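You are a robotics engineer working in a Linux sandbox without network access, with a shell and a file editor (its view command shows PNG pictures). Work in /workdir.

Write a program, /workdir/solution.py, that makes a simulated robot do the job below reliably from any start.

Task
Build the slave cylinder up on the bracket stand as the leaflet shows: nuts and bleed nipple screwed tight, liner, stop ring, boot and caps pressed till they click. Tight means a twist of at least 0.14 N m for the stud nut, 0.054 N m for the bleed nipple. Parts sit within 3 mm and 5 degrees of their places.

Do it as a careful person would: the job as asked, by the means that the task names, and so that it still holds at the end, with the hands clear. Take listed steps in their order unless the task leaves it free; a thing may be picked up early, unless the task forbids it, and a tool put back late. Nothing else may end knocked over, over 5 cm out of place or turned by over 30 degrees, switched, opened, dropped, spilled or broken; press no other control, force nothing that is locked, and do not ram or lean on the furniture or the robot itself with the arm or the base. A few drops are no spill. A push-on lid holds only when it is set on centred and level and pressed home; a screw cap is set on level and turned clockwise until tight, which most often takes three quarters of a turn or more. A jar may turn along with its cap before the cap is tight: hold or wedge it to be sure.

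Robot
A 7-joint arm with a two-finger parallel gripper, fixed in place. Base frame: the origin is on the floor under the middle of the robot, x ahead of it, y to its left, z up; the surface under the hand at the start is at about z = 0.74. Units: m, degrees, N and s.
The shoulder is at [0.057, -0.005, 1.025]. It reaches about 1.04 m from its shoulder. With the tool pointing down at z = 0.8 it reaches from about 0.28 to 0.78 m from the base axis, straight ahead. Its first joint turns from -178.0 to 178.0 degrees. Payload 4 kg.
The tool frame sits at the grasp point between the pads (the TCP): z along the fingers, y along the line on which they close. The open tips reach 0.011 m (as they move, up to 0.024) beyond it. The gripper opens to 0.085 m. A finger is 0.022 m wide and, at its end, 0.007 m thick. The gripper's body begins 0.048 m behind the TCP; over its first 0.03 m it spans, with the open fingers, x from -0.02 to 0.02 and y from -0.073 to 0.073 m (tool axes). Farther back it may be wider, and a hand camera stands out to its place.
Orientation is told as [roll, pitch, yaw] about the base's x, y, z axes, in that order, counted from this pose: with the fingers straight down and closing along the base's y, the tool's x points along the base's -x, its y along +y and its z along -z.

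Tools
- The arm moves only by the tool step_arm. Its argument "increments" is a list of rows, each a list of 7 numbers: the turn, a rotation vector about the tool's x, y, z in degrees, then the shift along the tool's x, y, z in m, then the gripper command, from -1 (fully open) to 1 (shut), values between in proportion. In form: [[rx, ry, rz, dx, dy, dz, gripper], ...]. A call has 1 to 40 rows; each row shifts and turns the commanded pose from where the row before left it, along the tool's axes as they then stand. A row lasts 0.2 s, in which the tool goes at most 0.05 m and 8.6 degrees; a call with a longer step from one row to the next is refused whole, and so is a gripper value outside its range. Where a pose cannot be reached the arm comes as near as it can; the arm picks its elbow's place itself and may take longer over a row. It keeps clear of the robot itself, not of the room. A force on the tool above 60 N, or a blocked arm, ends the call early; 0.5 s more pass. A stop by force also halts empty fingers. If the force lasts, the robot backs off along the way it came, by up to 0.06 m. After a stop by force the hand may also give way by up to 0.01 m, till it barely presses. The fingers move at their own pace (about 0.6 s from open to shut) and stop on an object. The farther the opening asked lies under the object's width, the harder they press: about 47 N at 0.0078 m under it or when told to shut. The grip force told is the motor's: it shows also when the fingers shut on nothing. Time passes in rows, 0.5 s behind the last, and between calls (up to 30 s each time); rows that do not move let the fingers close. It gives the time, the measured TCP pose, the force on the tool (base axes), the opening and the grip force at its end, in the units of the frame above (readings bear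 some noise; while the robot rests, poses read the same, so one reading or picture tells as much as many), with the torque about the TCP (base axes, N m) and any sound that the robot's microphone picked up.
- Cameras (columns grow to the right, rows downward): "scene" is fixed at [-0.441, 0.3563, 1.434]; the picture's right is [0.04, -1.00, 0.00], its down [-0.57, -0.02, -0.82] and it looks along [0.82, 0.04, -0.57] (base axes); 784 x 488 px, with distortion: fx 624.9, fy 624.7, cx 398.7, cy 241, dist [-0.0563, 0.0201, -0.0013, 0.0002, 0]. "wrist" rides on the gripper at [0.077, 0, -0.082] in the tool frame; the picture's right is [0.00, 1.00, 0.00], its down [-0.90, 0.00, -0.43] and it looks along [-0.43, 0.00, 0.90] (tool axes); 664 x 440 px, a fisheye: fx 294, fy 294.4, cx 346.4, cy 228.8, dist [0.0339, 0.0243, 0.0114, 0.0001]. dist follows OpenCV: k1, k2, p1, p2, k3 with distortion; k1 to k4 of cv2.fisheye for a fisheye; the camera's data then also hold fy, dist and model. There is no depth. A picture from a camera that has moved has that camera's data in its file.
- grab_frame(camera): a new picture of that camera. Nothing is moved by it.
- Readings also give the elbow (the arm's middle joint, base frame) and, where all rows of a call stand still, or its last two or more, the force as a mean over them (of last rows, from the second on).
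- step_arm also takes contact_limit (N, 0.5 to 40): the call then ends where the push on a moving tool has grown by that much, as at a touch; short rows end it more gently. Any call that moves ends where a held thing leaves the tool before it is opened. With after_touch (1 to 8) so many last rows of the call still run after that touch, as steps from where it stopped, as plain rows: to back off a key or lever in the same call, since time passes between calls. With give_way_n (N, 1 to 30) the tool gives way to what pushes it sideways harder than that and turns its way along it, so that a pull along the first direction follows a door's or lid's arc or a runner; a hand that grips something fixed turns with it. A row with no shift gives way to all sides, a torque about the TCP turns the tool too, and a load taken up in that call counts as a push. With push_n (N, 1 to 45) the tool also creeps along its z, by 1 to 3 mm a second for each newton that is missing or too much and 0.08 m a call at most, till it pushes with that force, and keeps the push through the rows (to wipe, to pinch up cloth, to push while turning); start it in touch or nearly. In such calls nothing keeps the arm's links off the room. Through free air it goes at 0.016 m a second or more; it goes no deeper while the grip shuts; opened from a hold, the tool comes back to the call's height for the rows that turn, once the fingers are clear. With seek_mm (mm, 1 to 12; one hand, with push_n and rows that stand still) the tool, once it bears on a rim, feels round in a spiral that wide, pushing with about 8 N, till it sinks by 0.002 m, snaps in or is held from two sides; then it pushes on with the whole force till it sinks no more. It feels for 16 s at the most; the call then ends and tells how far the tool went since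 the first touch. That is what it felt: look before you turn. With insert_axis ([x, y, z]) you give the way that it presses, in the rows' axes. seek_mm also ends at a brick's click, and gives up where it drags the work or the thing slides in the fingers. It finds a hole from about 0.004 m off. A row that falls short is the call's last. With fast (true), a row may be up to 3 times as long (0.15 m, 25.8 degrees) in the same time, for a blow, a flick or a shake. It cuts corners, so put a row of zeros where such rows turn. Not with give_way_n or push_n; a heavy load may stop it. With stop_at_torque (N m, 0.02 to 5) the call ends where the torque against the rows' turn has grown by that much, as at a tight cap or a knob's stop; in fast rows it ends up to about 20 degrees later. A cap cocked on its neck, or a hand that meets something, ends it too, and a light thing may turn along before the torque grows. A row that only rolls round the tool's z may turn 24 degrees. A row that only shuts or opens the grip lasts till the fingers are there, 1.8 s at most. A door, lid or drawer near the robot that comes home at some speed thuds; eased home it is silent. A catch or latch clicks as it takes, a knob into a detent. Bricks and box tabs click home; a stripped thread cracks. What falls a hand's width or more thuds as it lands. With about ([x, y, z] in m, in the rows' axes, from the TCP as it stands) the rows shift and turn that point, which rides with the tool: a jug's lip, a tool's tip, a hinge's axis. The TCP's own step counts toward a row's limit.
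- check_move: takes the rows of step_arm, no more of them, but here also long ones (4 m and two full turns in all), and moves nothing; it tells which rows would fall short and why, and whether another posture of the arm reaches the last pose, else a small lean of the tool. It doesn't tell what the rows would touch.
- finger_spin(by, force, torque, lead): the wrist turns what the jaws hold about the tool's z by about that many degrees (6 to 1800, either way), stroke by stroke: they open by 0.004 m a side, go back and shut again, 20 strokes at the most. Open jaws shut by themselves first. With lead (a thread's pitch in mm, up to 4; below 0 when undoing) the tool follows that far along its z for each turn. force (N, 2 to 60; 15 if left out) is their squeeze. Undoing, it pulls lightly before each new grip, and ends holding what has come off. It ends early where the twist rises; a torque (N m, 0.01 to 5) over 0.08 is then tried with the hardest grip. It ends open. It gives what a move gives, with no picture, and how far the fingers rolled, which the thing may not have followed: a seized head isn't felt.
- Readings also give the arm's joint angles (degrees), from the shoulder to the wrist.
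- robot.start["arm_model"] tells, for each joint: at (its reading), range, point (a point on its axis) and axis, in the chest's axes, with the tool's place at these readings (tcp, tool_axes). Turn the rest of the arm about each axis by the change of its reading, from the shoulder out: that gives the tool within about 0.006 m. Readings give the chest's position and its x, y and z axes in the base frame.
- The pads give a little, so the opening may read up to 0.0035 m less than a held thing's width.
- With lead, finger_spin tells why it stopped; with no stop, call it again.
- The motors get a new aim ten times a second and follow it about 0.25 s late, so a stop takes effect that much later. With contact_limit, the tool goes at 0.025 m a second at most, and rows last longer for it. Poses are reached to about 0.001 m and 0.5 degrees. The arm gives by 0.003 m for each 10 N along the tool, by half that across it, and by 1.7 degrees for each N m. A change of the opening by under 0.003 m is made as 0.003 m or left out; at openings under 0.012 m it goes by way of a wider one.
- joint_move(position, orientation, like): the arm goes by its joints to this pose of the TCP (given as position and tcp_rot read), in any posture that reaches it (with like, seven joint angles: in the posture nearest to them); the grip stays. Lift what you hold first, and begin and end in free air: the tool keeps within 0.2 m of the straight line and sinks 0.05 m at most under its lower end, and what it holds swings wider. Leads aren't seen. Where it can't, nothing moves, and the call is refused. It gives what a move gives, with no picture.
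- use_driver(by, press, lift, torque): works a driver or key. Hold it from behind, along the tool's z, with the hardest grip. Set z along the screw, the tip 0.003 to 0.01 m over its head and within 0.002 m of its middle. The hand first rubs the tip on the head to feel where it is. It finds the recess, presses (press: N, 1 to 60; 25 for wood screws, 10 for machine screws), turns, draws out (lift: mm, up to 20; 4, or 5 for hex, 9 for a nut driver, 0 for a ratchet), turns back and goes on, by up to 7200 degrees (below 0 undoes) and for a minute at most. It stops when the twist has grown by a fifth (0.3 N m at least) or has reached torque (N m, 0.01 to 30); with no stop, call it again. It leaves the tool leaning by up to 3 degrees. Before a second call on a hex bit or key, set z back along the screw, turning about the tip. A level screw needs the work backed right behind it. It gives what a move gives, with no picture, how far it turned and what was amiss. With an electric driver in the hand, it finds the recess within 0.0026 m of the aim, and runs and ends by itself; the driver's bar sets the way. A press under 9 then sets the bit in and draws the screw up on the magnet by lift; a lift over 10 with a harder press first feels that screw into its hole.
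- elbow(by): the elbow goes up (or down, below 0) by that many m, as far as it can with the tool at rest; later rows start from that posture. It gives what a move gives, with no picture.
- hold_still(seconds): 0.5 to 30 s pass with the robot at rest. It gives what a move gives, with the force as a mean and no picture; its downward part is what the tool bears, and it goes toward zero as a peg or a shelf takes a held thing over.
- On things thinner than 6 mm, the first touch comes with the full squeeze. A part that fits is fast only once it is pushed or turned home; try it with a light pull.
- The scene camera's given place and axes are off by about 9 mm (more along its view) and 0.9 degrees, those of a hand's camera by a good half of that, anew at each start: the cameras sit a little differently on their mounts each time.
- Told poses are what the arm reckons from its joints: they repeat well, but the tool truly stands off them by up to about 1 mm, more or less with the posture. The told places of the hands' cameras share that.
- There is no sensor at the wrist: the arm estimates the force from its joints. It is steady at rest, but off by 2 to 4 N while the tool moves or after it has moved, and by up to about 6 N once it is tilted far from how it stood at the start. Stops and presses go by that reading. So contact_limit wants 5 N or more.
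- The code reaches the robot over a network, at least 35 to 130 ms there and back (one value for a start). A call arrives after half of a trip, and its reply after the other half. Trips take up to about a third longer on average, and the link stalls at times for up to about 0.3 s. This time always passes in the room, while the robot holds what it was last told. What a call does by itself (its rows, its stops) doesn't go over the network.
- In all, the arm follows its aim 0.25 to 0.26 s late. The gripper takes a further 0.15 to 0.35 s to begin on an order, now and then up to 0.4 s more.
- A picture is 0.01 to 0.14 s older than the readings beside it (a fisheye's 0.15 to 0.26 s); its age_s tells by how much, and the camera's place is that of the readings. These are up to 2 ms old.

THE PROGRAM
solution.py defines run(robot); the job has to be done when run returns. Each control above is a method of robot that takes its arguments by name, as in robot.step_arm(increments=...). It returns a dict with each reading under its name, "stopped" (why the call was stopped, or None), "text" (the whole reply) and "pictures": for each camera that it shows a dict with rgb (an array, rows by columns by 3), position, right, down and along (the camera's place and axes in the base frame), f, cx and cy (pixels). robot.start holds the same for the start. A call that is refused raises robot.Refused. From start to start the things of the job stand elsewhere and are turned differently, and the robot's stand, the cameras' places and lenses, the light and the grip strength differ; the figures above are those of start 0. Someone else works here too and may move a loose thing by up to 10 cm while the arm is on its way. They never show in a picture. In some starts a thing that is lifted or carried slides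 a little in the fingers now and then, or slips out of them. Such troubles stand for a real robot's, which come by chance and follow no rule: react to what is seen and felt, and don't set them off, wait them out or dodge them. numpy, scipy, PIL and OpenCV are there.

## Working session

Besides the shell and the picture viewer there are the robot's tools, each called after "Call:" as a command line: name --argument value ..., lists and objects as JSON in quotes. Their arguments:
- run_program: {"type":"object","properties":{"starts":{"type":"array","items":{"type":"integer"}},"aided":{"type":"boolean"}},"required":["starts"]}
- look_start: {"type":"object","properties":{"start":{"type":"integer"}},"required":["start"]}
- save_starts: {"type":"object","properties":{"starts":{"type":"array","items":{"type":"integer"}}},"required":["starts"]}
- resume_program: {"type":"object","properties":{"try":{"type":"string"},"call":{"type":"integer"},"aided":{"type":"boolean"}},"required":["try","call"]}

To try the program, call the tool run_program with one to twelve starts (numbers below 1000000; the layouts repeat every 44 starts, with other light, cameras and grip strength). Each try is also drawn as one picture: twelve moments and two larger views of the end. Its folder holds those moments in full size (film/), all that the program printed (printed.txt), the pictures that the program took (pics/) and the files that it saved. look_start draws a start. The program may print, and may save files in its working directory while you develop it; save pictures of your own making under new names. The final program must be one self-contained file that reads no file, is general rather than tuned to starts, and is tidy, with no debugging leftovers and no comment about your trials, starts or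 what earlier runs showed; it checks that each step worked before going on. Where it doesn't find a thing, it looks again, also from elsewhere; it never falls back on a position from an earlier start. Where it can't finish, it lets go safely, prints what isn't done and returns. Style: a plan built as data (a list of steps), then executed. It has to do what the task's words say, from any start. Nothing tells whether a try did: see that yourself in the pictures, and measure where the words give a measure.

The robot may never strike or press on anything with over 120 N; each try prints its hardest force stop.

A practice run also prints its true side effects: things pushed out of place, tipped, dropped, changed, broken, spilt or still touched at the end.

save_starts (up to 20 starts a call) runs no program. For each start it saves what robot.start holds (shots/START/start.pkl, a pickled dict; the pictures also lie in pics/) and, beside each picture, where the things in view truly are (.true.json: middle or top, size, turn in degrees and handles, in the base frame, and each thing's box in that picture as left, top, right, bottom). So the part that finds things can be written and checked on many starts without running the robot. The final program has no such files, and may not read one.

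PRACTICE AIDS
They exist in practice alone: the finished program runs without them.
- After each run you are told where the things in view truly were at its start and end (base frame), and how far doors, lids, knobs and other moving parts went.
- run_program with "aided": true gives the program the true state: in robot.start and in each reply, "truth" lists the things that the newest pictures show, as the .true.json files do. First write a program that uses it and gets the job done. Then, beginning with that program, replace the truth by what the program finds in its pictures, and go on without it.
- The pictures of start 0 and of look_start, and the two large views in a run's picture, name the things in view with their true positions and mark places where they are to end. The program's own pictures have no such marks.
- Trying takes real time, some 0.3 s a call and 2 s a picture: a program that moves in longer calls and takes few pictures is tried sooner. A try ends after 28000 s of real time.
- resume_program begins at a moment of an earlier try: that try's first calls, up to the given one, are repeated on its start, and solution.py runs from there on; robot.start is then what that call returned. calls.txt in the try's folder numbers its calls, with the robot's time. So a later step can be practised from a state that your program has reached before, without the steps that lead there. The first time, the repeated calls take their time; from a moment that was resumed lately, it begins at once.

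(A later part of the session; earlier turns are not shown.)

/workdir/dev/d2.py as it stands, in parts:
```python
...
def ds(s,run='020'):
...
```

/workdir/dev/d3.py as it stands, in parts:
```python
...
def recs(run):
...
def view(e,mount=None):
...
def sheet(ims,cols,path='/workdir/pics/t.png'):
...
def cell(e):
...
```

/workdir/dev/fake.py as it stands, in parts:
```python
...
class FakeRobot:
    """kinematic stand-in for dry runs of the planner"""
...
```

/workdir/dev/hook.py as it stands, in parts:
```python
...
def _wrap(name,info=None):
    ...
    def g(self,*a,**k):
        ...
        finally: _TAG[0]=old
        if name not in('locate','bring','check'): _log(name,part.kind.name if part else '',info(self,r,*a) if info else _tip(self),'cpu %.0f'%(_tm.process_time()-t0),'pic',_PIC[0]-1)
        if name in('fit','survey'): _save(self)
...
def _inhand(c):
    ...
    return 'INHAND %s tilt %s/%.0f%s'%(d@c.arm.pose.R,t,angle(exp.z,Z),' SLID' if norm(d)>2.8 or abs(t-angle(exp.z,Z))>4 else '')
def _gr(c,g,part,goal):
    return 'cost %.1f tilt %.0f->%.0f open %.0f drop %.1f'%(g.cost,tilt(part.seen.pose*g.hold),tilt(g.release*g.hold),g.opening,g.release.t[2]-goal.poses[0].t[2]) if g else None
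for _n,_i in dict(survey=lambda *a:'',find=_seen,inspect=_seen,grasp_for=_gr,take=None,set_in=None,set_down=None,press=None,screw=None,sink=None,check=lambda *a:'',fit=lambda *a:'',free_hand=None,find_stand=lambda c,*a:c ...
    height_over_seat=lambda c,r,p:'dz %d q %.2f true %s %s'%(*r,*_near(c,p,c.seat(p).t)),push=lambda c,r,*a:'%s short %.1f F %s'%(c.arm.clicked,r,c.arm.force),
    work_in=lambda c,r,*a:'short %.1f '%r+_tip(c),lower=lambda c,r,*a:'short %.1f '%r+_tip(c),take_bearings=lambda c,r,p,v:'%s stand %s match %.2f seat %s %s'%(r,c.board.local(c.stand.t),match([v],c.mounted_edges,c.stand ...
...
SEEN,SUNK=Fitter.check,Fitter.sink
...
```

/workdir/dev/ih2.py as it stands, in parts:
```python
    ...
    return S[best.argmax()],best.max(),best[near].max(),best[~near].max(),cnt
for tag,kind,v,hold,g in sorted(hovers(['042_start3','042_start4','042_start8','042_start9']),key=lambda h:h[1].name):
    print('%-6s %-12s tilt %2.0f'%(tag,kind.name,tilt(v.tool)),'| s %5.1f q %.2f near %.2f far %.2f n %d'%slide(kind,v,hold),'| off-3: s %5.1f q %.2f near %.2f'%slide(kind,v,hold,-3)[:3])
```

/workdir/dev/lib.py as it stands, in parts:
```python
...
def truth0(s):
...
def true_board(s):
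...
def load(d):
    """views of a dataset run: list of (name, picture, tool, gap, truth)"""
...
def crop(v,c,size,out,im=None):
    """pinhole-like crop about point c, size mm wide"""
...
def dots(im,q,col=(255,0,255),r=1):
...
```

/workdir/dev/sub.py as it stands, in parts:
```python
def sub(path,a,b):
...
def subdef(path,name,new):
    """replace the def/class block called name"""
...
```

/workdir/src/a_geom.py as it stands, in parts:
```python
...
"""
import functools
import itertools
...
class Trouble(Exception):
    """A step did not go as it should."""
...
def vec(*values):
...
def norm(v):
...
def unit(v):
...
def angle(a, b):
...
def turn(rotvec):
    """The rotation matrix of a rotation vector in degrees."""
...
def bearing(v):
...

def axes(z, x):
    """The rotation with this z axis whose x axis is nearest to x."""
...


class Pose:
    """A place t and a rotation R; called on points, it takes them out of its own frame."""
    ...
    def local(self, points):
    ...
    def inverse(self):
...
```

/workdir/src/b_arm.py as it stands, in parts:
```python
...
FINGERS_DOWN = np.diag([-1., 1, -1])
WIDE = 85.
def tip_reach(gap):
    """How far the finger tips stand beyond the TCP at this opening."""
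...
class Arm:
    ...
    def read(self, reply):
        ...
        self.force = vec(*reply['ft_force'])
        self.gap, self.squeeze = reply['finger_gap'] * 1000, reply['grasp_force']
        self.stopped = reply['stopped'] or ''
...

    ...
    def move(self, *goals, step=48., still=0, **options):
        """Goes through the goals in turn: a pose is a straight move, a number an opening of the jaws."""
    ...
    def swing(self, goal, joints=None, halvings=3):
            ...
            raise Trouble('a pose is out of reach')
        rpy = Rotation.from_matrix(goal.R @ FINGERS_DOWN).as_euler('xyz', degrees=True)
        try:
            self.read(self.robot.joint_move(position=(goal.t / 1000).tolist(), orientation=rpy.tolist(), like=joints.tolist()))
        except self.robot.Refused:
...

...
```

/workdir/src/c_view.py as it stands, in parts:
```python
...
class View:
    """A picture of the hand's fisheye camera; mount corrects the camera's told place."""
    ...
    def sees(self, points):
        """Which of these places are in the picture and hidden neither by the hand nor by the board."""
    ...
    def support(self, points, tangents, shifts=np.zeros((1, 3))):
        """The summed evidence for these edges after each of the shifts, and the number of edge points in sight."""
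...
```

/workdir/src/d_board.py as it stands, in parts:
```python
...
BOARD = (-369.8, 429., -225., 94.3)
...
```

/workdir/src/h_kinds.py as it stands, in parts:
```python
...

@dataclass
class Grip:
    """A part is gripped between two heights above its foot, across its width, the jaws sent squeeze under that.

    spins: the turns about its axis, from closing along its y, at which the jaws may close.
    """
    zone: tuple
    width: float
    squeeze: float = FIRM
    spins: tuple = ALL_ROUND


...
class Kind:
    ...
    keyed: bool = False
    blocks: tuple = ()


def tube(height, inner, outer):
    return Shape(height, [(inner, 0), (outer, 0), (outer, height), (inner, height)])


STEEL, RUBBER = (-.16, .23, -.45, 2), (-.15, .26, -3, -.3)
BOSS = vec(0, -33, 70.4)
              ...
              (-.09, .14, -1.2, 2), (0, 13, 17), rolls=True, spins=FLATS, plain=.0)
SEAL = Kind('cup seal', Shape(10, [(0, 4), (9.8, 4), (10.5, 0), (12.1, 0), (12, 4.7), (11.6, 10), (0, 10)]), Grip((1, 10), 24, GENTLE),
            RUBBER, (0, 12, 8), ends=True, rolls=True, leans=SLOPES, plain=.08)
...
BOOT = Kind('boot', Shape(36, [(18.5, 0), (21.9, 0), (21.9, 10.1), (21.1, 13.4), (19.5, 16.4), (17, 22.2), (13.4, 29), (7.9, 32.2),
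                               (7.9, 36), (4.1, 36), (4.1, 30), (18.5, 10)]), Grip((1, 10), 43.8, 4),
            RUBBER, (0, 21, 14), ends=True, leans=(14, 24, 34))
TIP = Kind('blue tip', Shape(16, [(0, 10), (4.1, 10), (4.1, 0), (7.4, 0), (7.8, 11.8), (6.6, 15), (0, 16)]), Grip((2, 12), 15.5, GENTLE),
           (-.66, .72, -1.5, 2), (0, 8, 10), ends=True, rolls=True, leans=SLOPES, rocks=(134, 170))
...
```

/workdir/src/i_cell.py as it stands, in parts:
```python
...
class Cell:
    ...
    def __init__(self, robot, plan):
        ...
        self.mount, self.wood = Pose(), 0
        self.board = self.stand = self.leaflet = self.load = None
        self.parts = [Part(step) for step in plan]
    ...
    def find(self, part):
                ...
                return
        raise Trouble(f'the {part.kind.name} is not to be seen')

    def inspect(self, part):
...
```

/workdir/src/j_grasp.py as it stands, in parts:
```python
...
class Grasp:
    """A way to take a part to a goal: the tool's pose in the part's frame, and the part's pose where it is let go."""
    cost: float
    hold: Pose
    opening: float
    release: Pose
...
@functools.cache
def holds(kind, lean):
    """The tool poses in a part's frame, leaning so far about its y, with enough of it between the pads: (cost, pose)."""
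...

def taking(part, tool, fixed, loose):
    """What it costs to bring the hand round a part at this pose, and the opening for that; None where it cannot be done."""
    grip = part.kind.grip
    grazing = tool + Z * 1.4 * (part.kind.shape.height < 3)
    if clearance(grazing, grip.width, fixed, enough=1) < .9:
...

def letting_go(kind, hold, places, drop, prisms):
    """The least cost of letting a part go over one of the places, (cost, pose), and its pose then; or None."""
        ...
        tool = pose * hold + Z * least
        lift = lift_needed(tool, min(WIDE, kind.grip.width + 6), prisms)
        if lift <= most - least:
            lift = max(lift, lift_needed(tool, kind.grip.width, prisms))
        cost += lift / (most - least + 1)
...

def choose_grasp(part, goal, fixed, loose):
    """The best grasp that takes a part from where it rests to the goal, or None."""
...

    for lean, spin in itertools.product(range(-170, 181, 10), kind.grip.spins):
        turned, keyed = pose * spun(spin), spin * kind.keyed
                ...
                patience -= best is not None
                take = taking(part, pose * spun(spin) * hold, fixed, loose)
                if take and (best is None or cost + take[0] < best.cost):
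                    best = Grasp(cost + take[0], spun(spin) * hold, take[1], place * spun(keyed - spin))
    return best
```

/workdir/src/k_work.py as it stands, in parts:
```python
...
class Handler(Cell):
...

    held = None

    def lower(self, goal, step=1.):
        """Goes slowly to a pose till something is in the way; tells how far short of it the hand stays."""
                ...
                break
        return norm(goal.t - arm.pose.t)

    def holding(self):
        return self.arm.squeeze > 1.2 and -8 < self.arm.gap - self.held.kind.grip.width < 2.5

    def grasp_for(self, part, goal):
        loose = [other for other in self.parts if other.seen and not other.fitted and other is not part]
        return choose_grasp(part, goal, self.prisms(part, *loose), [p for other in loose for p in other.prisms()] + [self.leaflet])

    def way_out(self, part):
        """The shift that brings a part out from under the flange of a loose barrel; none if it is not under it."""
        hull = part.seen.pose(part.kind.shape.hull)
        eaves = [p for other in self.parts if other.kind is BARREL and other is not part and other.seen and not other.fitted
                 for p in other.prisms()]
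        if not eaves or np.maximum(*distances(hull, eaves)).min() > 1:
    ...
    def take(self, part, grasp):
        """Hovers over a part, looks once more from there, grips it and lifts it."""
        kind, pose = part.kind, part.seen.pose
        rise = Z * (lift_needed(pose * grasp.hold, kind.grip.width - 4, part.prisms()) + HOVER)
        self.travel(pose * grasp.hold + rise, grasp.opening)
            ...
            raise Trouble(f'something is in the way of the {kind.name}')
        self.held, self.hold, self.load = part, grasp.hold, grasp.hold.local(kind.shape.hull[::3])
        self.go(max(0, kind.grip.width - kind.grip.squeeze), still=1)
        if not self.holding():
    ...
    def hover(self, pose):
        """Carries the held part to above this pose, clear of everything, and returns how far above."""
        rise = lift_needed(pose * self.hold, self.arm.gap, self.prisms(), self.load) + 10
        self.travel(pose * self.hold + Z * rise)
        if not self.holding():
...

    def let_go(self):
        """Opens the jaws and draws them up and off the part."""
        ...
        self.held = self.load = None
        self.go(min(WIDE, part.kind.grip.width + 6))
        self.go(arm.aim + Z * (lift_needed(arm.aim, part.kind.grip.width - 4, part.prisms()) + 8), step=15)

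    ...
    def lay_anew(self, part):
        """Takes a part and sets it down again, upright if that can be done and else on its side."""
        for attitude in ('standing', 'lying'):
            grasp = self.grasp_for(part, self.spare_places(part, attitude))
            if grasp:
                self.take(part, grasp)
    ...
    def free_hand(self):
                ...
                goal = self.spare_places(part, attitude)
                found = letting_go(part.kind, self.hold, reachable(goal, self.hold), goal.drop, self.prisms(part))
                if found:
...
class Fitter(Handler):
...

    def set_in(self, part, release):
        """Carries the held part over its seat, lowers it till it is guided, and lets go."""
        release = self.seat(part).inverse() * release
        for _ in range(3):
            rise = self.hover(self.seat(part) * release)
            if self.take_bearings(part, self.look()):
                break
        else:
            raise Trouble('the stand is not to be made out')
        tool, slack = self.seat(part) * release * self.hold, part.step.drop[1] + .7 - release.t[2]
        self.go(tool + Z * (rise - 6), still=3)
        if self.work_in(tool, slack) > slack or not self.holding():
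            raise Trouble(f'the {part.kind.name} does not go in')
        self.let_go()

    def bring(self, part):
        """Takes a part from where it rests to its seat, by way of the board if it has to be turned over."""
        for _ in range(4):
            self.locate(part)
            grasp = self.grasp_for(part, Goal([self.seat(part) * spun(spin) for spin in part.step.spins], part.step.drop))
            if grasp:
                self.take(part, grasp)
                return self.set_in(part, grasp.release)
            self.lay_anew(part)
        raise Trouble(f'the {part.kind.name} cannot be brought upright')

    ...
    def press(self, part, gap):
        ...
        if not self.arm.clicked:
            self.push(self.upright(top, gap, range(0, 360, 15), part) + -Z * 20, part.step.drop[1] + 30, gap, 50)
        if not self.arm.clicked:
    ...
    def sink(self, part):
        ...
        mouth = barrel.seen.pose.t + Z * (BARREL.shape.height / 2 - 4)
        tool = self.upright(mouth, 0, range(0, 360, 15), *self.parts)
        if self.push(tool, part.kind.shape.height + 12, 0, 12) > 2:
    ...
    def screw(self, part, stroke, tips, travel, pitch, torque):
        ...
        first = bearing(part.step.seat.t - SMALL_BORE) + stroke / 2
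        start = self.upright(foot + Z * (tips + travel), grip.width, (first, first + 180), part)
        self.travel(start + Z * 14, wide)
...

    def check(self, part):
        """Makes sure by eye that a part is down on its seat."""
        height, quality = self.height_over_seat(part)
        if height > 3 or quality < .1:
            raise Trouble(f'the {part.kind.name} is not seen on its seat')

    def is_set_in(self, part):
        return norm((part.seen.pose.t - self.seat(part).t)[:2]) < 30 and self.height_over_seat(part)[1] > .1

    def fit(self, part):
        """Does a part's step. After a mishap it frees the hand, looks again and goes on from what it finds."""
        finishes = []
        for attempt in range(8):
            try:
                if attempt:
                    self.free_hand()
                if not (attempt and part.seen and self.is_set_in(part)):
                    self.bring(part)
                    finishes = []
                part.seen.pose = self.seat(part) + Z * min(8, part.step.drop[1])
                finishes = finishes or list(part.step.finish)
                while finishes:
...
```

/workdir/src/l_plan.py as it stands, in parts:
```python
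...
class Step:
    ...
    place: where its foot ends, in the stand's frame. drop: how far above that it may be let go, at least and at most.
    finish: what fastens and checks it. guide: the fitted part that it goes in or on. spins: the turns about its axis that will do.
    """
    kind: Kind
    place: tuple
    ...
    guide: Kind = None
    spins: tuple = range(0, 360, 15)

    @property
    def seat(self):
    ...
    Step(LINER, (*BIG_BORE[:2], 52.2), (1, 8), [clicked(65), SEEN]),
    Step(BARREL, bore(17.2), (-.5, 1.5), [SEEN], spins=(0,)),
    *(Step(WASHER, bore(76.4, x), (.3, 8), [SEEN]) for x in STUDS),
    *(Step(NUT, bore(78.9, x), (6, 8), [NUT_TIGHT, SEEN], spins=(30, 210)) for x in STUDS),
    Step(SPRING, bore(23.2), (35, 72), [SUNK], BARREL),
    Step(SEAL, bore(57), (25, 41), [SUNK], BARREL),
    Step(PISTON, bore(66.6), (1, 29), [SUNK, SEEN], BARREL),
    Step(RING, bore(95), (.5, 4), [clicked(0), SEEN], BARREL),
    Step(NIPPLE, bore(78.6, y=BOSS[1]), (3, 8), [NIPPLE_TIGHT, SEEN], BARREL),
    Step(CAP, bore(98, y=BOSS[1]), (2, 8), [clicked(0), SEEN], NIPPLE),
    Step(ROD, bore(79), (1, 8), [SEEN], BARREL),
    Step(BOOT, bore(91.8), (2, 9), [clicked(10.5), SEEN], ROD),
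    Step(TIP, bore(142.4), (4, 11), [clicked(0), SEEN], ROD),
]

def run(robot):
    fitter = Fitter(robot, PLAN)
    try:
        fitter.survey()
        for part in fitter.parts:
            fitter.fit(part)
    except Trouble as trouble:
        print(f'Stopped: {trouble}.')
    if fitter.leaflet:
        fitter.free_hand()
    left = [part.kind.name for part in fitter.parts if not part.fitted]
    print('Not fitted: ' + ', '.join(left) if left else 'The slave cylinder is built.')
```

```bash
cd /workdir/dev; cat d2.py; python3 - <<'E'
from lib import *
for s in (8,7):
  for t in truth0(s):
    if any(k in t['name'] for k in('nipple','red','leaf','board')): print(s,{k:v for k,v in t.items() if k!='box'})
print('layout: nipple / cap / others off board (u,v,z,tilt)')
for s in range(44):
    b=true_board(s); out=[]
    for t in truth0(s):
        if 'centre' not in t or t['name'] in('flange gasket','bracket stand','slave cylinder job board'): continue
        u,v,z=b.local(vec(*t['centre'])*1000)
        if not(BOARD[0]+3<u<BOARD[1]-3 and BOARD[2]+3<v<BOARD[3]-3): out.append('%s(%.0f,%.0f,%.0f t%s)'%(t['name'].split()[-1],u,v,z,t.get('tilt')))
    print(s,' '.join(out))
E
```

```text
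from lib import *
KN={k.name:k for k in PLAINEST_FIRST}
def ds(s,run='020'):
    d=f'/workdir/runs/{run}_start{s}'
    m,b,st=[Pose(t,R) for t,R in pickle.load(open(d+'/cal.pkl','rb'))]
    D=load(d); sv=[e for e in D if e[0]=='']
    V=[View(p,t,g,m) for _,p,t,g,_ in sv[-7:]]; w=wood_colour(V,b)
    def mk(e):
        v=View(e[1],e[2],e[3],m); v.board,v.wood=b,w; v.truth=e[4]; return v
    for v in V: v.board,v.wood=b,w
    return V,b,st,[e for e in D if e[0]],mk
def tcentre(v,kind,near):
    c=[vec(*t['centre'])*1000 for t in v.truth if t['name']==TRUE[kind.name]]
    return min(c,key=lambda p:norm(p-near)) if c else None
8 {'name': 'bleed nipple', 'centre': [0.591, 0.112, 0.746], 'size': [0.014, 0.012, 0.028], 'yaw': 156.0, 'tilt': 90, 'foot_top_z': [0.737, 0.755]}
8 {'name': 'red dust cap', 'centre': [0.553, 0.146, 0.758], 'size': [0.013, 0.013, 0.012], 'yaw': 22.0, 'tilt': 0, 'foot_top_z': [0.752, 0.764]}
7 {'name': 'bleed nipple', 'centre': [0.524, 0.081, 0.758], 'size': [0.014, 0.012, 0.028], 'yaw': -48.0, 'tilt': 90, 'foot_top_z': [0.752, 0.764]}
layout: nipple / cap / others off board (u,v,z,tilt)
0 spring(440,123,-1 t90) seal(272,102,0 t47) cap(441,-155,-6 t88)
1 cap(441,-172,-6 t88)
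2 tip(456,22,-4 t88)
3 cap(438,-216,-6 t0)
4 
5 cap(470,-79,-6 t90) tip(376,93,8 t0)
6 
7 tip(462,-139,-4 t180)
8 nipple(439,-103,-6 t90)
9 spring(114,92,17 t0)
10 spring(274,92,17 t0)
11 boot(443,-100,14 t25)
12 piston(366,126,0 t90) nipple(-42,95,6 t90)
13 seal(457,44,-7 t180) cap(429,-12,6 t0) boot(426,-70,18 t0)
14 seal(330,123,-7 t180) tip(439,-57,-4 t0)
15 spring(455,-12,-1 t90) tip(464,72,-3 t134)
16 
17 spring(468,34,0 t90) piston(411,122,0 t90) liner(-378,-198,4 t13) ring(325,100,1 t48)
18 piston(269,119,0 t90)
19 piston(461,-136,0 t90)
20 cap(426,62,6 t0)
21 piston(361,91,13 t0)
22 seal(340,107,0 t90)
23 piston(284,118,0 t90) ring(424,92,4 t6)
24 
25 piston(312,127,0 t90) ring(428,-77,4 t0)
26 spring(456,25,-1 t90) boot(445,-29,13 t24)
27 seal(428,-138,5 t0)
28 
29 nipple(451,59,-6 t90) boot(444,-118,13 t24)
30 tip(347,140,-4 t90)
31 ring(439,-156,0 t35)
32 piston(457,-20,0 t90) nipple(77,110,-6 t90)
33 ring(437,58,0 t37)
34 piston(461,44,0 t90) ring(435,-95,1 t48)
35 spring(271,116,0 t90)
36 seal(396,107,0 t90) piston(276,127,0 t90) cap(462,-94,-6 t88)
37 ring(352,94,4 t0)
38 ring(437,25,0 t39) cap(457,-16,-6 t180)
39 nipple(437,-137,-6 t90) tip(478,31,-4 t90)
40 
41 piston(461,-126,0 t90) nipple(451,-33,-6 t90)
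42 seal(309,101,0 t55)
43 seal(428,-122,5 t0)
```

```bash
cd /workdir/dev; cat > t_cap.py <<'E'
from d2 import *
from d3 import sheet
V,b,st,D,mk=ds(7)
ims=[]
for s,run in((7,'020'),(39,'019')):
    D=load(f'/workdir/runs/{run}_start{s}'); b=true_board(s)
    best=None
    for n,p,t,g,tr in D:
        for x in tr or []:
            if x['name']=='red dust cap':
                c=vec(*x['centre'])*1000; v=View(p,t,g,Pose()); d=norm(v.pose.t-c)
                if v.sees(c[None])[0] and (best is None or d<best[0]): best=d,v,c,x
    d,v,c,x=best; print(s,b.local(c),x['tilt'],x['yaw']-bearing(b.x),d)
    if s==7: L=locate_leaflet(V,b); print('leaflet',b.local(vec(*L[:3])),bearing(vec(*L[3:5],0)@b.R),L[5:],'dist',distances(c,[L]))
    ims.append(crop(v,c,130,500)[0])
sheet(ims,2)
E
python3 t_cap.py
```

```text
7 [399.01 102.16  -6.  ] 88 182.0 143.48306520283154
leaflet [  5.88 252.22 240.  ] 7.999999999999998 (0, np.float64(221.1847678013387), 100, 1.5) dist (array([[179.87]], dtype=float32), array([[89.29]], dtype=float32))Traceback (most recent call last):
  File "/workdir/dev/t_cap.py", line 13, in <module>
    d,v,c,x=best; print(s,b.local(c),x['tilt'],x['yaw']-bearing(b.x),d)
    ^^^^^^^
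TypeError: cannot unpack non-iterable NoneType object
```

View /workdir/pics/t.png

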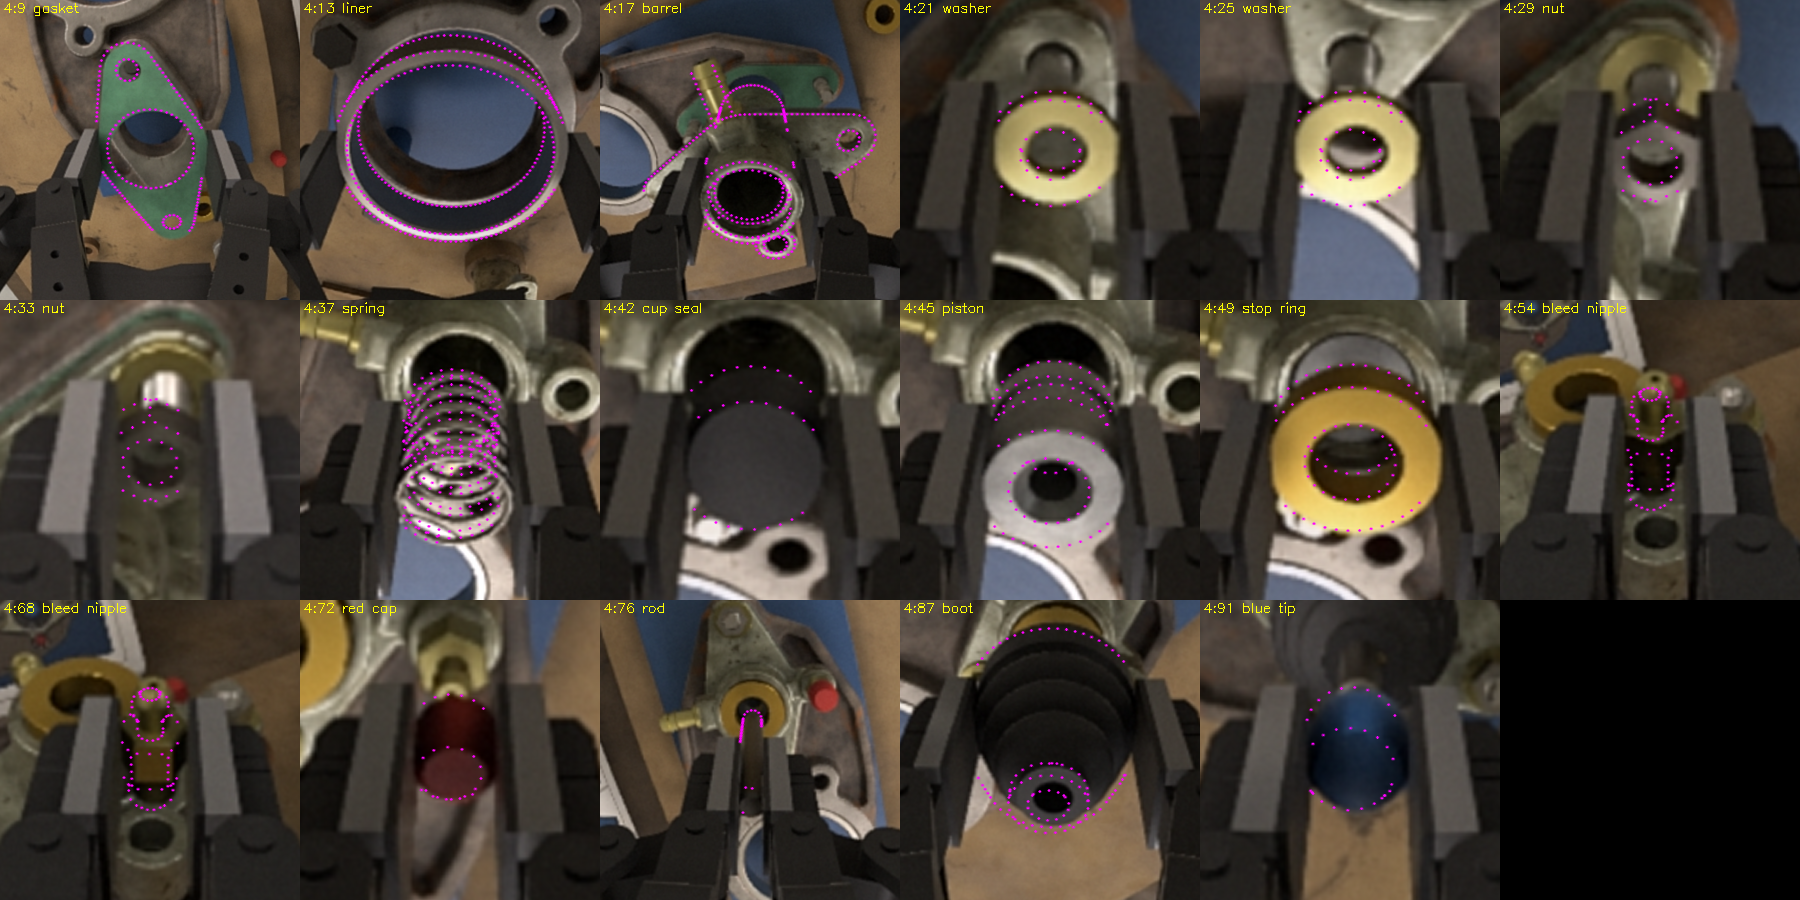

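```bash
cd /workdir/dev; cat > t_n.py <<'E'
from d3 import *
ims=[]
for r in ['042_start3','042_start4','042_start8','042_start9']:
    E=recs(r); n=0
    for k,e in enumerate(E):
        if e['name']=='height_over_seat nut':
            c=cell(e); v=view(e); part=[p for p in c.parts if p.kind is NUT][n]; n+=1
            c.take_bearings(part,v); pose=c.seat(part)
            best=max(((rate(NUT.shape,[v],pose*spun(s)+Z*h,grid((-.5,.6,-.5,.6),.5).reshape(-1,3))[0].max(),s,h) for s in range(0,60,5) for h in range(-1,8)))
            p=pose*spun(best[1])+Z*best[2]; im,pr=crop(v,p.t,40,300); dots(im,pr(p(NUT.shape.outline(p.local(v.pose.t))[0])),r=.8)
            cv2.putText(im,'%s %.0f s%d h%d'%(r[-1],*best),(3,12),0,.45,(255,255,0),1); ims.append(im)
sheet(ims,4)
E
python3 t_n.py; grep -h "height_over_seat nut" ../runs/042_start*/log.txt | sed -E 's/ +/ /g'
```

```text
 173 464 height_over_seat nut dz -1 q 0.46 true [ 0.7 -0.1 -0.2] 0 cpu 0 pic 30
 212 637 height_over_seat nut dz 0 q -0.05 true [0.7 0.7 0.3] 0 cpu 0 pic 34
 178 474 height_over_seat nut dz 0 q 0.42 true [0.8 0.4 0.5] 0 cpu 0 pic 30
 222 676 height_over_seat nut dz -2 q 0.11 true [-1.8 -0.2 -0.1] 0 cpu 0 pic 34
 174 450 height_over_seat nut dz 0 q 0.07 true [0.3 0.9 0.9] 0 cpu 0 pic 30
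 213 644 height_over_seat nut dz 0 q -0.08 true [-0.7 1.6 0.8] 0 cpu 0 pic 34
 176 433 height_over_seat nut dz -1 q 0.33 true [ 1.1 -0.3 0.3] 0 cpu 0 pic 30
 215 606 height_over_seat nut dz 0 q -0.12 true [-0.5 0. 0.1] 0 cpu 0 pic 34
```

View /workdir/pics/t.png

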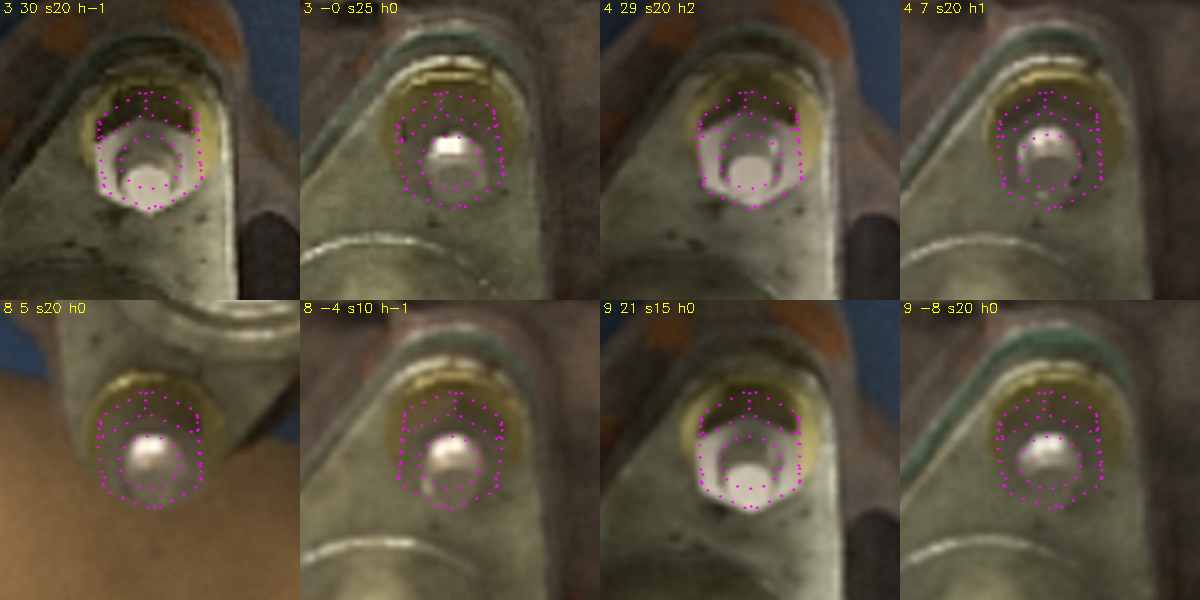

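```bash
cd /workdir; cp -r src /tmp/src_bak2; cat > /tmp/ed1.py <<'E'
import sys; sys.path.insert(0,'/workdir/dev')
from sub import *
# ---- grips
sub('src/h_kinds.py','''@dataclass
class Grip:
    """A part is gripped between two heights above its foot, across its width, the jaws sent squeeze under that.

    spins: the turns about its axis, from closing along its y, at which the jaws may close.
    """
    zone: tuple
    width: float
    squeeze: float = FIRM
    spins: tuple = ALL_ROUND
''','''@dataclass(frozen=True)
class Grip:
    """A part is gripped between two heights above its foot, across its width, the jaws sent squeeze under that.

    spins: the turns about its axis, from closing along its y, at which the jaws may close.
    endwise: the jaws close on its two ends instead.
    """
    zone: tuple
    width: float
    squeeze: float = FIRM
    spins: tuple = ALL_ROUND
    endwise: bool = False
''')
sub('src/h_kinds.py','''    blocks: tuple = ()

''','''    blocks: tuple = ()

    @property
    def end_grip(self):
        length = self.shape.height
        return Grip((length / 2 - 3, length / 2 + 3), length, GENTLE, endwise=True)

''')
sub('src/h_kinds.py','Grip((1, 10), 24, GENTLE)','Grip((1, 10), 24, 4.5)')
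sub('src/h_kinds.py','Grip((1, 10), 43.8, 4)','Grip((1, 10), 43.8, 6)')
sub('src/h_kinds.py','Grip((2, 12), 15.5, GENTLE)','Grip((2, 12), 15.5)')
sub('src/j_grasp.py','''    cost: float
    hold: Pose''','''    cost: float
    grip: Grip
    hold: Pose''')
subdef('src/j_grasp.py','holds','''
def holds(kind, grip, lean):
    """The tool poses in a part's frame, leaning so far about its y, with enough of it between the pads: (cost, pose)."""
    tip, length, found = tip_reach(grip.width), grip.zone[1] - grip.zone[0], []
    zone = Z * (np.linspace(*grip.zone, 31)[:, None] - kind.shape.height / 2)
    R = turn(Y * lean) @ FINGERS_DOWN
    depths = np.arange(2.5 - length / 2, length / 2 + 4.6, max(.7, length / 10))
    for aside, depth in itertools.product((0, -3, 3, -6, 6, -8, 8), depths):
        hold = Pose(zone.mean(0) - R @ (aside, 0, tip - depth), R)
        x, _, z = hold.local(zone).T
        share = np.clip(np.minimum(11 - abs(x), tip - z) / 3.5, 0, 1).mean()
        if share > .24:
            found.append((3 * (1 - share) + abs(aside) / 8 + abs(depth) / 40, Pose(R=turn(X * lean * grip.endwise)) * hold))
    return found
''')
sub('src/j_grasp.py','def taking(part, tool, fixed, loose):','def taking(part, grip, tool, fixed, loose):')
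sub('src/j_grasp.py','    grip = part.kind.grip\n    grazing','    grazing')
sub('src/j_grasp.py','def letting_go(kind, hold,','def letting_go(grip, hold,')
sub('src/j_grasp.py','min(WIDE, kind.grip.width + 6)','min(WIDE, grip.width + 6)')
sub('src/j_grasp.py','lift_needed(tool, kind.grip.width, prisms)','lift_needed(tool, grip.width, prisms)')
s=open('/workdir/src/j_grasp.py').read(); i=s.index('def choose_grasp'); t=s[i:]
t=t.replace('choose_grasp(part, goal,','choose_grasp(part, grip, goal,').replace('kind.grip.','grip.').replace('holds(kind, lean)','holds(kind, grip, lean)').replace('letting_go(kind,','letting_go(grip,').replace('taking(part, pose','taking(part, grip, pose').replace('Grasp(cost + take[0], spun','Grasp(cost + take[0], grip, spun').replace('product(range(-170, 181, 10),','product((-90, 90) if grip.endwise else range(-170, 181, 10),')
open('/workdir/src/j_grasp.py','w').write(s[:i]+t)
# ---- arm
sub('src/b_arm.py','''        rpy = Rotation.from_matrix(goal.R @ FINGERS_DOWN).as_euler('xyz', degrees=True)
''','''        rpy = roll_pitch_yaw(goal.R @ FINGERS_DOWN)
''')
sub('src/b_arm.py','orientation=rpy.tolist()','orientation=rpy')
sub('src/a_geom.py','''def axes(z, x):''','''def roll_pitch_yaw(R):
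    yaw = bearing(R[:, 0])
    rest = turn(-Z * yaw) @ R
    return [bearing((rest[1, 1], -rest[1, 2])), bearing((rest[0, 0], -rest[2, 0])), yaw]


def axes(z, x):''')
# ---- cell
subdef('src/i_cell.py','go','''
    def holding(self):
        return self.arm.squeeze > 1.2 and -8 < self.arm.gap - self.grip.width < 2.5

    def go(self, *goals, **options):
        """Moves through the goals, and goes on where the robot takes a thing for lost that is not."""
        arm = self.arm
        if not arm.move(*goals, **options) and 'left the tool' in arm.stopped and (not self.held or self.holding()):
            arm.move(goals[-1], **options)
        if arm.stopped:
            raise Trouble(f'a move was stopped: {arm.stopped}')
''')
sub('src/i_cell.py','self.board = self.stand = self.leaflet = self.load = None','self.board = self.stand = self.leaflet = None\n        self.held = self.grip = self.hold = self.load = None')
sub('src/i_cell.py','''                return
        raise Trouble(f'the {part.kind.name} is not to be seen')''','''                return
        part.mistaken = []
        raise Trouble(f'the {part.kind.name} is not to be seen')''')
K='src/k_work.py'
sub(K,'    held = None\n\n','')
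subdef(K,'holding','')
sub(K,'''        return norm(goal.t - arm.pose.t)


''','''        return norm(goal.t - arm.pose.t)

''')
subdef(K,'grasp_for','''
    def grasp_for(self, part, grip, goal):
        loose = [other for other in self.parts if other.seen and not other.fitted and other is not part]
        avoided = [p for other in loose for p in other.prisms()] + [self.leaflet]
        return choose_grasp(part, grip, goal, self.prisms(part, *loose), avoided)
''')
sub(K,'kind, pose = part.kind, part.seen.pose\n        rise = Z * (lift_needed(pose * grasp.hold, kind.grip.width - 4','kind, grip, pose = part.kind, grasp.grip, part.seen.pose\n        rise = Z * (lift_needed(pose * grasp.hold, grip.width - 4')
sub(K,'''self.held, self.hold, self.load = part, grasp.hold, grasp.hold.local(kind.shape.hull[::3])
        self.go(max(0, kind.grip.width - kind.grip.squeeze), still=1)''','''self.go(max(0, grip.width - grip.squeeze), still=1)
        self.held, self.grip, self.hold, self.load = part, grip, grasp.hold, grasp.hold.local(kind.shape.hull[::3])''')
sub(K,'self.prisms(), self.load) + 10\n        self.travel','self.prisms(), self.load) + 20\n        self.travel')
sub(K,'self.go(min(WIDE, part.kind.grip.width + 6))','self.go(min(WIDE, self.grip.width + 6))')
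sub(K,'lift_needed(arm.aim, part.kind.grip.width - 4','lift_needed(arm.aim, self.grip.width - 4')
sub(K,'''        for attitude in ('standing', 'lying'):
            grasp = self.grasp_for(part, self.spare_places(part, attitude))
''','''        kind = part.kind
        for grip, attitude in ((kind.grip, 'standing'), (kind.grip, 'lying'), (kind.end_grip, 'lying'))[:3 if kind.rolls else 1]:
            grasp = self.grasp_for(part, grip, self.spare_places(part, attitude))
''')
sub(K,'letting_go(part.kind, self.hold','letting_go(self.grip, self.hold')
sub(K,'self.grasp_for(part, Goal(','self.grasp_for(part, part.kind.grip, Goal(')
sub(K,'''    def let_go(self):''','''    def has_slid(self, view):
        """Whether a view shows the held part plainly off its place between the pads."""
        kind, pose = self.held.kind, view.tool * self.hold.inverse()
        slides = np.arange(-12, 12.1, .4)
        shifts = slides[:, None] * unit(np.cross(pose.t - view.pose.t, view.tool.y))
        spins = NIPPLE.spins if kind is NIPPLE else (0,)
        rated = [rate(kind.shape, [view], pose * spun(spin) + view.tool.y * y, shifts) for spin in spins for y in (-.4, 0, .4)]
        quality = np.max([scores / max(count, 25) for scores, count in rated], 0)
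        return quality.max() > max(.1, quality[abs(slides) < 1.7].max() + .2)

    def let_go(self):''')
subdef(K,'set_in','''
    def set_in(self, part, release):
        """Carries the held part over its seat, lowers it till it is guided, and lets go."""
        step, release = part.step, self.seat(part).inverse() * release
        for _ in range(3):
            rise = self.hover(self.seat(part) * release)
            view = self.look()
            if self.has_slid(view):
                raise Trouble(f'the {part.kind.name} has slid in the fingers')
            if self.take_bearings(part, view):
                break
        else:
            raise Trouble('the stand is not to be made out')
        tool, slack = self.seat(part) * release * self.hold, step.drop[1] + .7 - release.t[2]
        self.go(tool + Z * (rise - 8), still=3)
        if step.thrust:
            self.bear_down(tool + -Z * 25, step.thrust)
            short = self.arm.pose.t[2] - tool.t[2]
            self.go(tool + Z * max(0, short))
        else:
            short = self.work_in(tool, slack)
        if (short > slack and not self.arm.clicked) or not self.holding():
            raise Trouble(f'the {part.kind.name} does not go in')
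        self.let_go()
''')
subdef(K,'upright','''
    def upright(self, place, gaps, spins, *without):
        """The easiest pose with the fingers straight down and their tips at a place, or as near above it as there is
        room for at these openings, closing at one of these turns on the stand."""
        prisms, options = self.prisms(*without), []
        for spin in spins:
            tool = Pose(place + Z * tip_reach(gaps[0]), self.stand.R @ turn(Z * spin) @ FINGERS_DOWN)
            lift = max(lift_needed(tool, gap, prisms, margin=.5) for gap in gaps)
            cost = strain(tool + Z * lift, 30)
            if cost is not None:
                options.append((cost + lift + angle(tool.x, self.arm.aim.x) / 180, tool + Z * lift))
        if not options:
            raise Trouble('the hand cannot reach there')
        return min(options, key=lambda option: option[0])[1]
''')
subdef(K,'push','''
    def bear_down(self, tool, most):
        """Comes down toward a pose and pushes harder till something clicks or the push is the most allowed."""
        arm, resting = self.arm, self.arm.force
        self.lower(tool)
        for _ in range(35):
            push, off = arm.force - resting, arm.pose.t - tool.t
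            if arm.clicked or push[2] > most or off[2] < 1:
                break
            aside = .15 * (push - np.clip(push, -2, 2)) - .5 * (off - np.clip(off, -.5, .5))
            arm.move(arm.aim + vec(*aside[:2], -2), still=1)

    def push(self, tool, height, gap, most):
        """Bears down on a pose from this height with the empty jaws, and tells how far short of it that ends."""
        self.travel(tool + Z * height, gap)
        self.bear_down(tool, most)
        short = self.arm.pose.t[2] - tool.t[2]
        self.go(tool + Z * height)
        return short
''')
sub(K,'self.upright(top, gap, range(0, 360, 15), part) + -Z * 20, part.step.drop[1] + 30, gap, 50)','self.upright(top, [gap], range(0, 360, 15), part) + -Z * 20, 40, gap, 50)')
sub(K,'self.upright(mouth, 0, range','self.upright(mouth, [0], range')
sub(K,'self.upright(foot + Z * (tips + travel), grip.width, (first','self.upright(foot + Z * (tips + travel), [grip.width], (first')
subdef(K,'height_over_seat','''
    def height_over_seat(self, part, side):
        """Looks at a part's seat from this side, and tells how far above it the part shows best and how well."""
        shape, barrel, found = part.kind.shape, self.fitted(BARREL), []
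        for _ in range(2):
            top = self.seat(part).t + Z * shape.height / 2
            self.travel(self.viewpoint(top, side, 45, past=[part, barrel][:1 + bool(part.step.guide)]), WIDE)
            view = self.look()
            if self.take_bearings(part, view):
                break
        eye = view.pose.t
        known = self.stand(self.mounted_edges(self.stand.local(eye))[0])
        for height, spin in itertools.product(range(-2, 16), (0,) if part.kind.keyed else part.kind.spins):
            pose = self.seat(part) * spun(spin) + Z * height
            points, tangents = shape.outline(pose.local(eye))
            points, tangents = pose(points), tangents @ pose.R.T
            telling = (norm(points[:, None] - known).min(1) > 2.5) & (self.stand.local(points)[:, 2] > BRACKET_TOP - 3)
            if barrel:
                telling &= ~BARREL.shape.hides(barrel.seen.pose.local(points), barrel.seen.pose.local(eye), np.arange(1, 80, 3.))
            scores, count = view.support(points[telling], tangents[telling], grid((-.5, .6, -.5, .6), .5).reshape(-1, 3))
            found.append((scores.max() / max(count, 25) - abs(height) / 100, height))
        return max(found)[::-1]

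    def shows_on_seat(self, part, most):
        """Whether a part shows no more than this far above its seat, from any of three sides."""
        for side in (None, Z - self.arm.aim.x, Z + self.arm.aim.y):
            height, quality = self.height_over_seat(part, side)
            if height <= most and quality > .1:
                return True
        return False
''')
subdef(K,'check','''
    def check(self, part):
        """Makes sure by eye that a part is down on its seat."""
        if not self.shows_on_seat(part, 3):
            raise Trouble(f'the {part.kind.name} is not seen on its seat')

    def straighten(self, part):
        """Shuts the jaws round a part's seat from two sides, which sets the part upright if it leans or hangs there.
        False if they find nothing."""
        grip = part.kind.grip
        wide, foot = min(WIDE, grip.width + 22), self.seat(part).t - Z * part.kind.shape.height / 2
        self.grip, found = grip, False
        for first in grip.spins[:1] if part.kind.keyed else (0, 90):
            tool = self.upright(foot + Z * (grip.zone[0] + 1), [grip.width, wide], (first, first + 180), part)
            self.travel(tool + Z * 30, wide)
            if self.lower(tool, 2) < 8:
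                self.go(grip.width - min(grip.squeeze, 4.5), still=1)
                found |= self.arm.squeeze > 1.2
            self.go(wide, tool + Z * 30)
        return found
''')
subdef(K,'is_set_in','''
    def is_set_in(self, part):
        """Whether a part is on or over its seat after a mishap."""
        return norm((part.seen.pose.t - self.seat(part).t)[:2]) < 30 and (self.straighten(part) or self.shows_on_seat(part, 15))
''')
sub(K,'        self.grip, found = grip, False\n','        found = False\n')
P='src/l_plan.py'
sub(P,"spins: the turns about its axis that will do.\n","spins: the turns about its axis that will do.\n    thrust: the push with which it is pressed on while it is still held.\n")
sub(P,"    spins: tuple = range(0, 360, 15)\n","    spins: tuple = range(0, 360, 15)\n    thrust: float = 0.\n")
sub(P,"(-.5, 1.5), [SEEN]","(-.5, 14), [SEEN]")
sub(P,"[NUT_TIGHT, SEEN]","[NUT_TIGHT]"); sub(P,"(3, 8), [NIPPLE_TIGHT, SEEN]","(3.5, 5.5), [NIPPLE_TIGHT]")
sub(P,"(1, 29), [SUNK, SEEN]","(1, 20), [SUNK, SEEN]"); sub(P,"Step(ROD, bore(79), (1, 8)","Step(ROD, bore(79), (1, 19)")
sub(P,"(2, 9), [clicked(10.5)","(2, 18), [clicked(10.5)"); sub(P,"(4, 11), [clicked(0), SEEN], ROD)","(0, 2), [clicked(0), SEEN], ROD, thrust=40)")
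subdef(P,'run','''
def run(robot):
    fitter = Fitter(robot, PLAN)
    try:
        fitter.survey()
        for part in fitter.parts:
            fitter.fit(part)
    except (Trouble, robot.Refused) as trouble:
        print(f'Stopped: {trouble}.')
    if fitter.leaflet:
        with contextlib.suppress(Trouble, robot.Refused):
            fitter.free_hand()
    left = [part.kind.name for part in fitter.parts if not part.fitted]
    print('Not fitted: ' + ', '.join(left) if left else 'The slave cylinder is built.')
''')
sub('src/a_geom.py','import functools','import contextlib\nimport functools')
# ---- hook
sub('dev/hook.py','def _gr(c,g,part,goal):\n    return \'cost','def _gr(c,g,part,grip,goal):\n    return \'end \'*grip.endwise+\'cost')
sub('dev/hook.py',"height_over_seat=lambda c,r,p:","straighten=lambda c,r,p:r,has_slid=lambda c,r,v:'%s %s'%(r,_inhand(c)),bear_down=None,height_over_seat=lambda c,r,p,s:")
sub('dev/hook.py',"if name not in('locate','bring','check'):","if name not in('locate','bring','check') and (name!='has_slid' or r):")
E
python3 /tmp/ed1.py; cd dev; python3 - <<'E'
from lib import *
for k in range(200):
    R=Rotation.random().as_matrix() if k else turn(Y*90); assert np.allclose(Rotation.from_euler('xyz',roll_pitch_yaw(R),degrees=True).as_matrix(),R,atol=1e-6)
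print('ok')
E
cat > t_plan.py <<'E'
# offline planner check on true poses of all layouts (axis heading of tilted parts tried at several)
from d3 import *
from fake import FakeRobot
def show(g,part,goal,t0):
    tool=part.seen.pose*g.hold; rel=g.release*g.hold
    return 'cost %.1f tilt %.0f->%.0f open %.0f drop %.1f %.1fs'%(g.cost,tilt(tool),tilt(rel),g.opening,g.release.t[2]-goal.poses[0].t[2],time.time()-t0)
def plan(c,part):
    out=[]
    for k in range(4):
        st=part.step; goal=Goal([c.seat(part)*spun(a) for a in st.spins],st.drop); t0=time.time(); kind=part.kind
        g=c.grasp_for(part,kind.grip,goal)
        if g: out.append(show(g,part,goal,t0)); break
        for grip,att in ((kind.grip,'standing'),(kind.grip,'lying'),(kind.end_grip,'lying'))[:3 if kind.rolls else 1]:
            goal=c.spare_places(part,att); g=c.grasp_for(part,grip,goal)
            if g: out.append('RELAY %s%s '%('end '*grip.endwise,att)+show(g,part,goal,t0)); part.seen=Sighting(g.release,att); break
        else: out.append('NO GRASP %.0fs'%(time.time()-t0)); break
    return ' | '.join(out)
def mkcell(s):
    c=Fitter(FakeRobot(s),PLAN); c.board=c.stand=true_board(s); c.leaflet=slab(c.board,-560,620,300,500,240); return c
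def fitted_upto(c,kind):
    for p in c.parts:
        if p.kind is kind: return p
        p.seen=Sighting(c.stand*p.step.seat,'standing'); p.fitted=True
def lying(c,kind,u,v,a,level=0):
    R=c.board.R@turn(Z*a)@turn(Y*90)@turn(Z*90); return Sighting(Pose(c.board((u,v,level-(kind.shape.hull@R[2]).min())),R),'lying')
if __name__=='__main__':
  for s,kind,u,v,lev,As in ((8,NIPPLE,439,-100,-12,(90,80,-90)),(39,NIPPLE,437,-137,-12,(90,-90)),(7,CAP,399,102,-12,(0,180,20)),(0,CAP,441,-155,-12,(90,45)),(22,SEAL,340,107,-12,(0,180)),(4,NIPPLE,350,-188,0,(0,90,180,270)),(12,PISTON,366,126,-12,(0,90,180,270)),(12,NIPPLE,-42,95,0,(0,90,180,270))):
    for a in As:
        c=mkcell(s); p=fitted_upto(c,kind); p.seen=lying(c,kind,u,v,a,lev); print(s,kind.name,a,plan(c,p))
E
python3 t_plan.py
```

```text
ok
8 bleed nipple 90 RELAY end lying cost 0.5 tilt 0->0 open 40 drop 0.2 20.2s | cost 7.8 tilt 10->80 open 25 drop 4.1 1.2s
8 bleed nipple 80 RELAY end lying cost 2.2 tilt 0->0 open 33 drop 0.2 20.0s | cost 7.8 tilt 10->80 open 25 drop 4.1 1.2s
8 bleed nipple -90 RELAY end lying cost 0.5 tilt 0->0 open 40 drop 0.2 22.5s | cost 7.8 tilt 10->80 open 25 drop 4.1 1.2s
39 bleed nipple 90 RELAY end lying cost 1.0 tilt 0->0 open 40 drop 0.2 18.4s | cost 7.6 tilt 10->80 open 25 drop 4.1 1.8s
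39 bleed nipple -90 RELAY end lying cost 1.0 tilt 0->0 open 40 drop 0.2 22.4s | cost 7.6 tilt 10->80 open 25 drop 4.1 1.8s
7 red cap 0 RELAY end lying cost 2.6 tilt 20->0 open 24 drop 0.2 19.6s | cost 7.0 tilt 20->70 open 24 drop 5.7 1.1s
7 red cap 180 RELAY end lying cost 2.6 tilt 20->0 open 24 drop 0.2 26.5s | cost 7.0 tilt 20->70 open 24 drop 5.7 1.2s
7 red cap 20 NO GRASP 15s
0 red cap 90 RELAY end lying cost 0.1 tilt 0->0 open 24 drop 0.2 27.6s | cost 7.1 tilt 20->70 open 24 drop 5.7 1.0s
0 red cap 45 NO GRASP 21s
22 cup seal 0 RELAY end lying cost 0.2 tilt 10->0 open 22 drop 0.2 25.5s | cost 11.0 tilt 0->90 open 36 drop 41.0 4.7s
22 cup seal 180 RELAY end lying cost 0.2 tilt 10->0 open 22 drop 0.2 27.9s | cost 11.0 tilt 0->90 open 36 drop 41.0 4.7s
4 bleed nipple 0 cost 7.5 tilt 10->80 open 25 drop 4.0 2.1s
4 bleed nipple 90 cost 7.5 tilt 10->80 open 25 drop 4.0 1.9s
4 bleed nipple 180 cost 7.5 tilt 10->80 open 25 drop 4.0 2.5s
4 bleed nipple 270 cost 7.6 tilt 10->80 open 25 drop 4.0 2.6s
12 piston 0 cost 10.8 tilt 20->90 open 37 drop 18.4 2.5s
12 piston 90 cost 11.5 tilt 20->90 open 37 drop 18.4 0.6s
12 piston 180 cost 7.1 tilt 30->60 open 37 drop 19.0 2.3s
12 piston 270 cost 7.1 tilt 30->60 open 37 drop 19.0 2.3s
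12 bleed nipple 0 RELAY lying cost 3.9 tilt 20->20 open 21 drop 0.2 17.1s | cost 7.0 tilt 10->80 open 25 drop 4.1 1.7s
12 bleed nipple 90 cost 6.8 tilt 10->80 open 25 drop 4.3 0.3s
12 bleed nipple 180 cost 7.3 tilt 40->50 open 25 drop 4.9 2.2s
12 bleed nipple 270 cost 8.7 tilt 0->90 open 25 drop 3.6 3.9s
```

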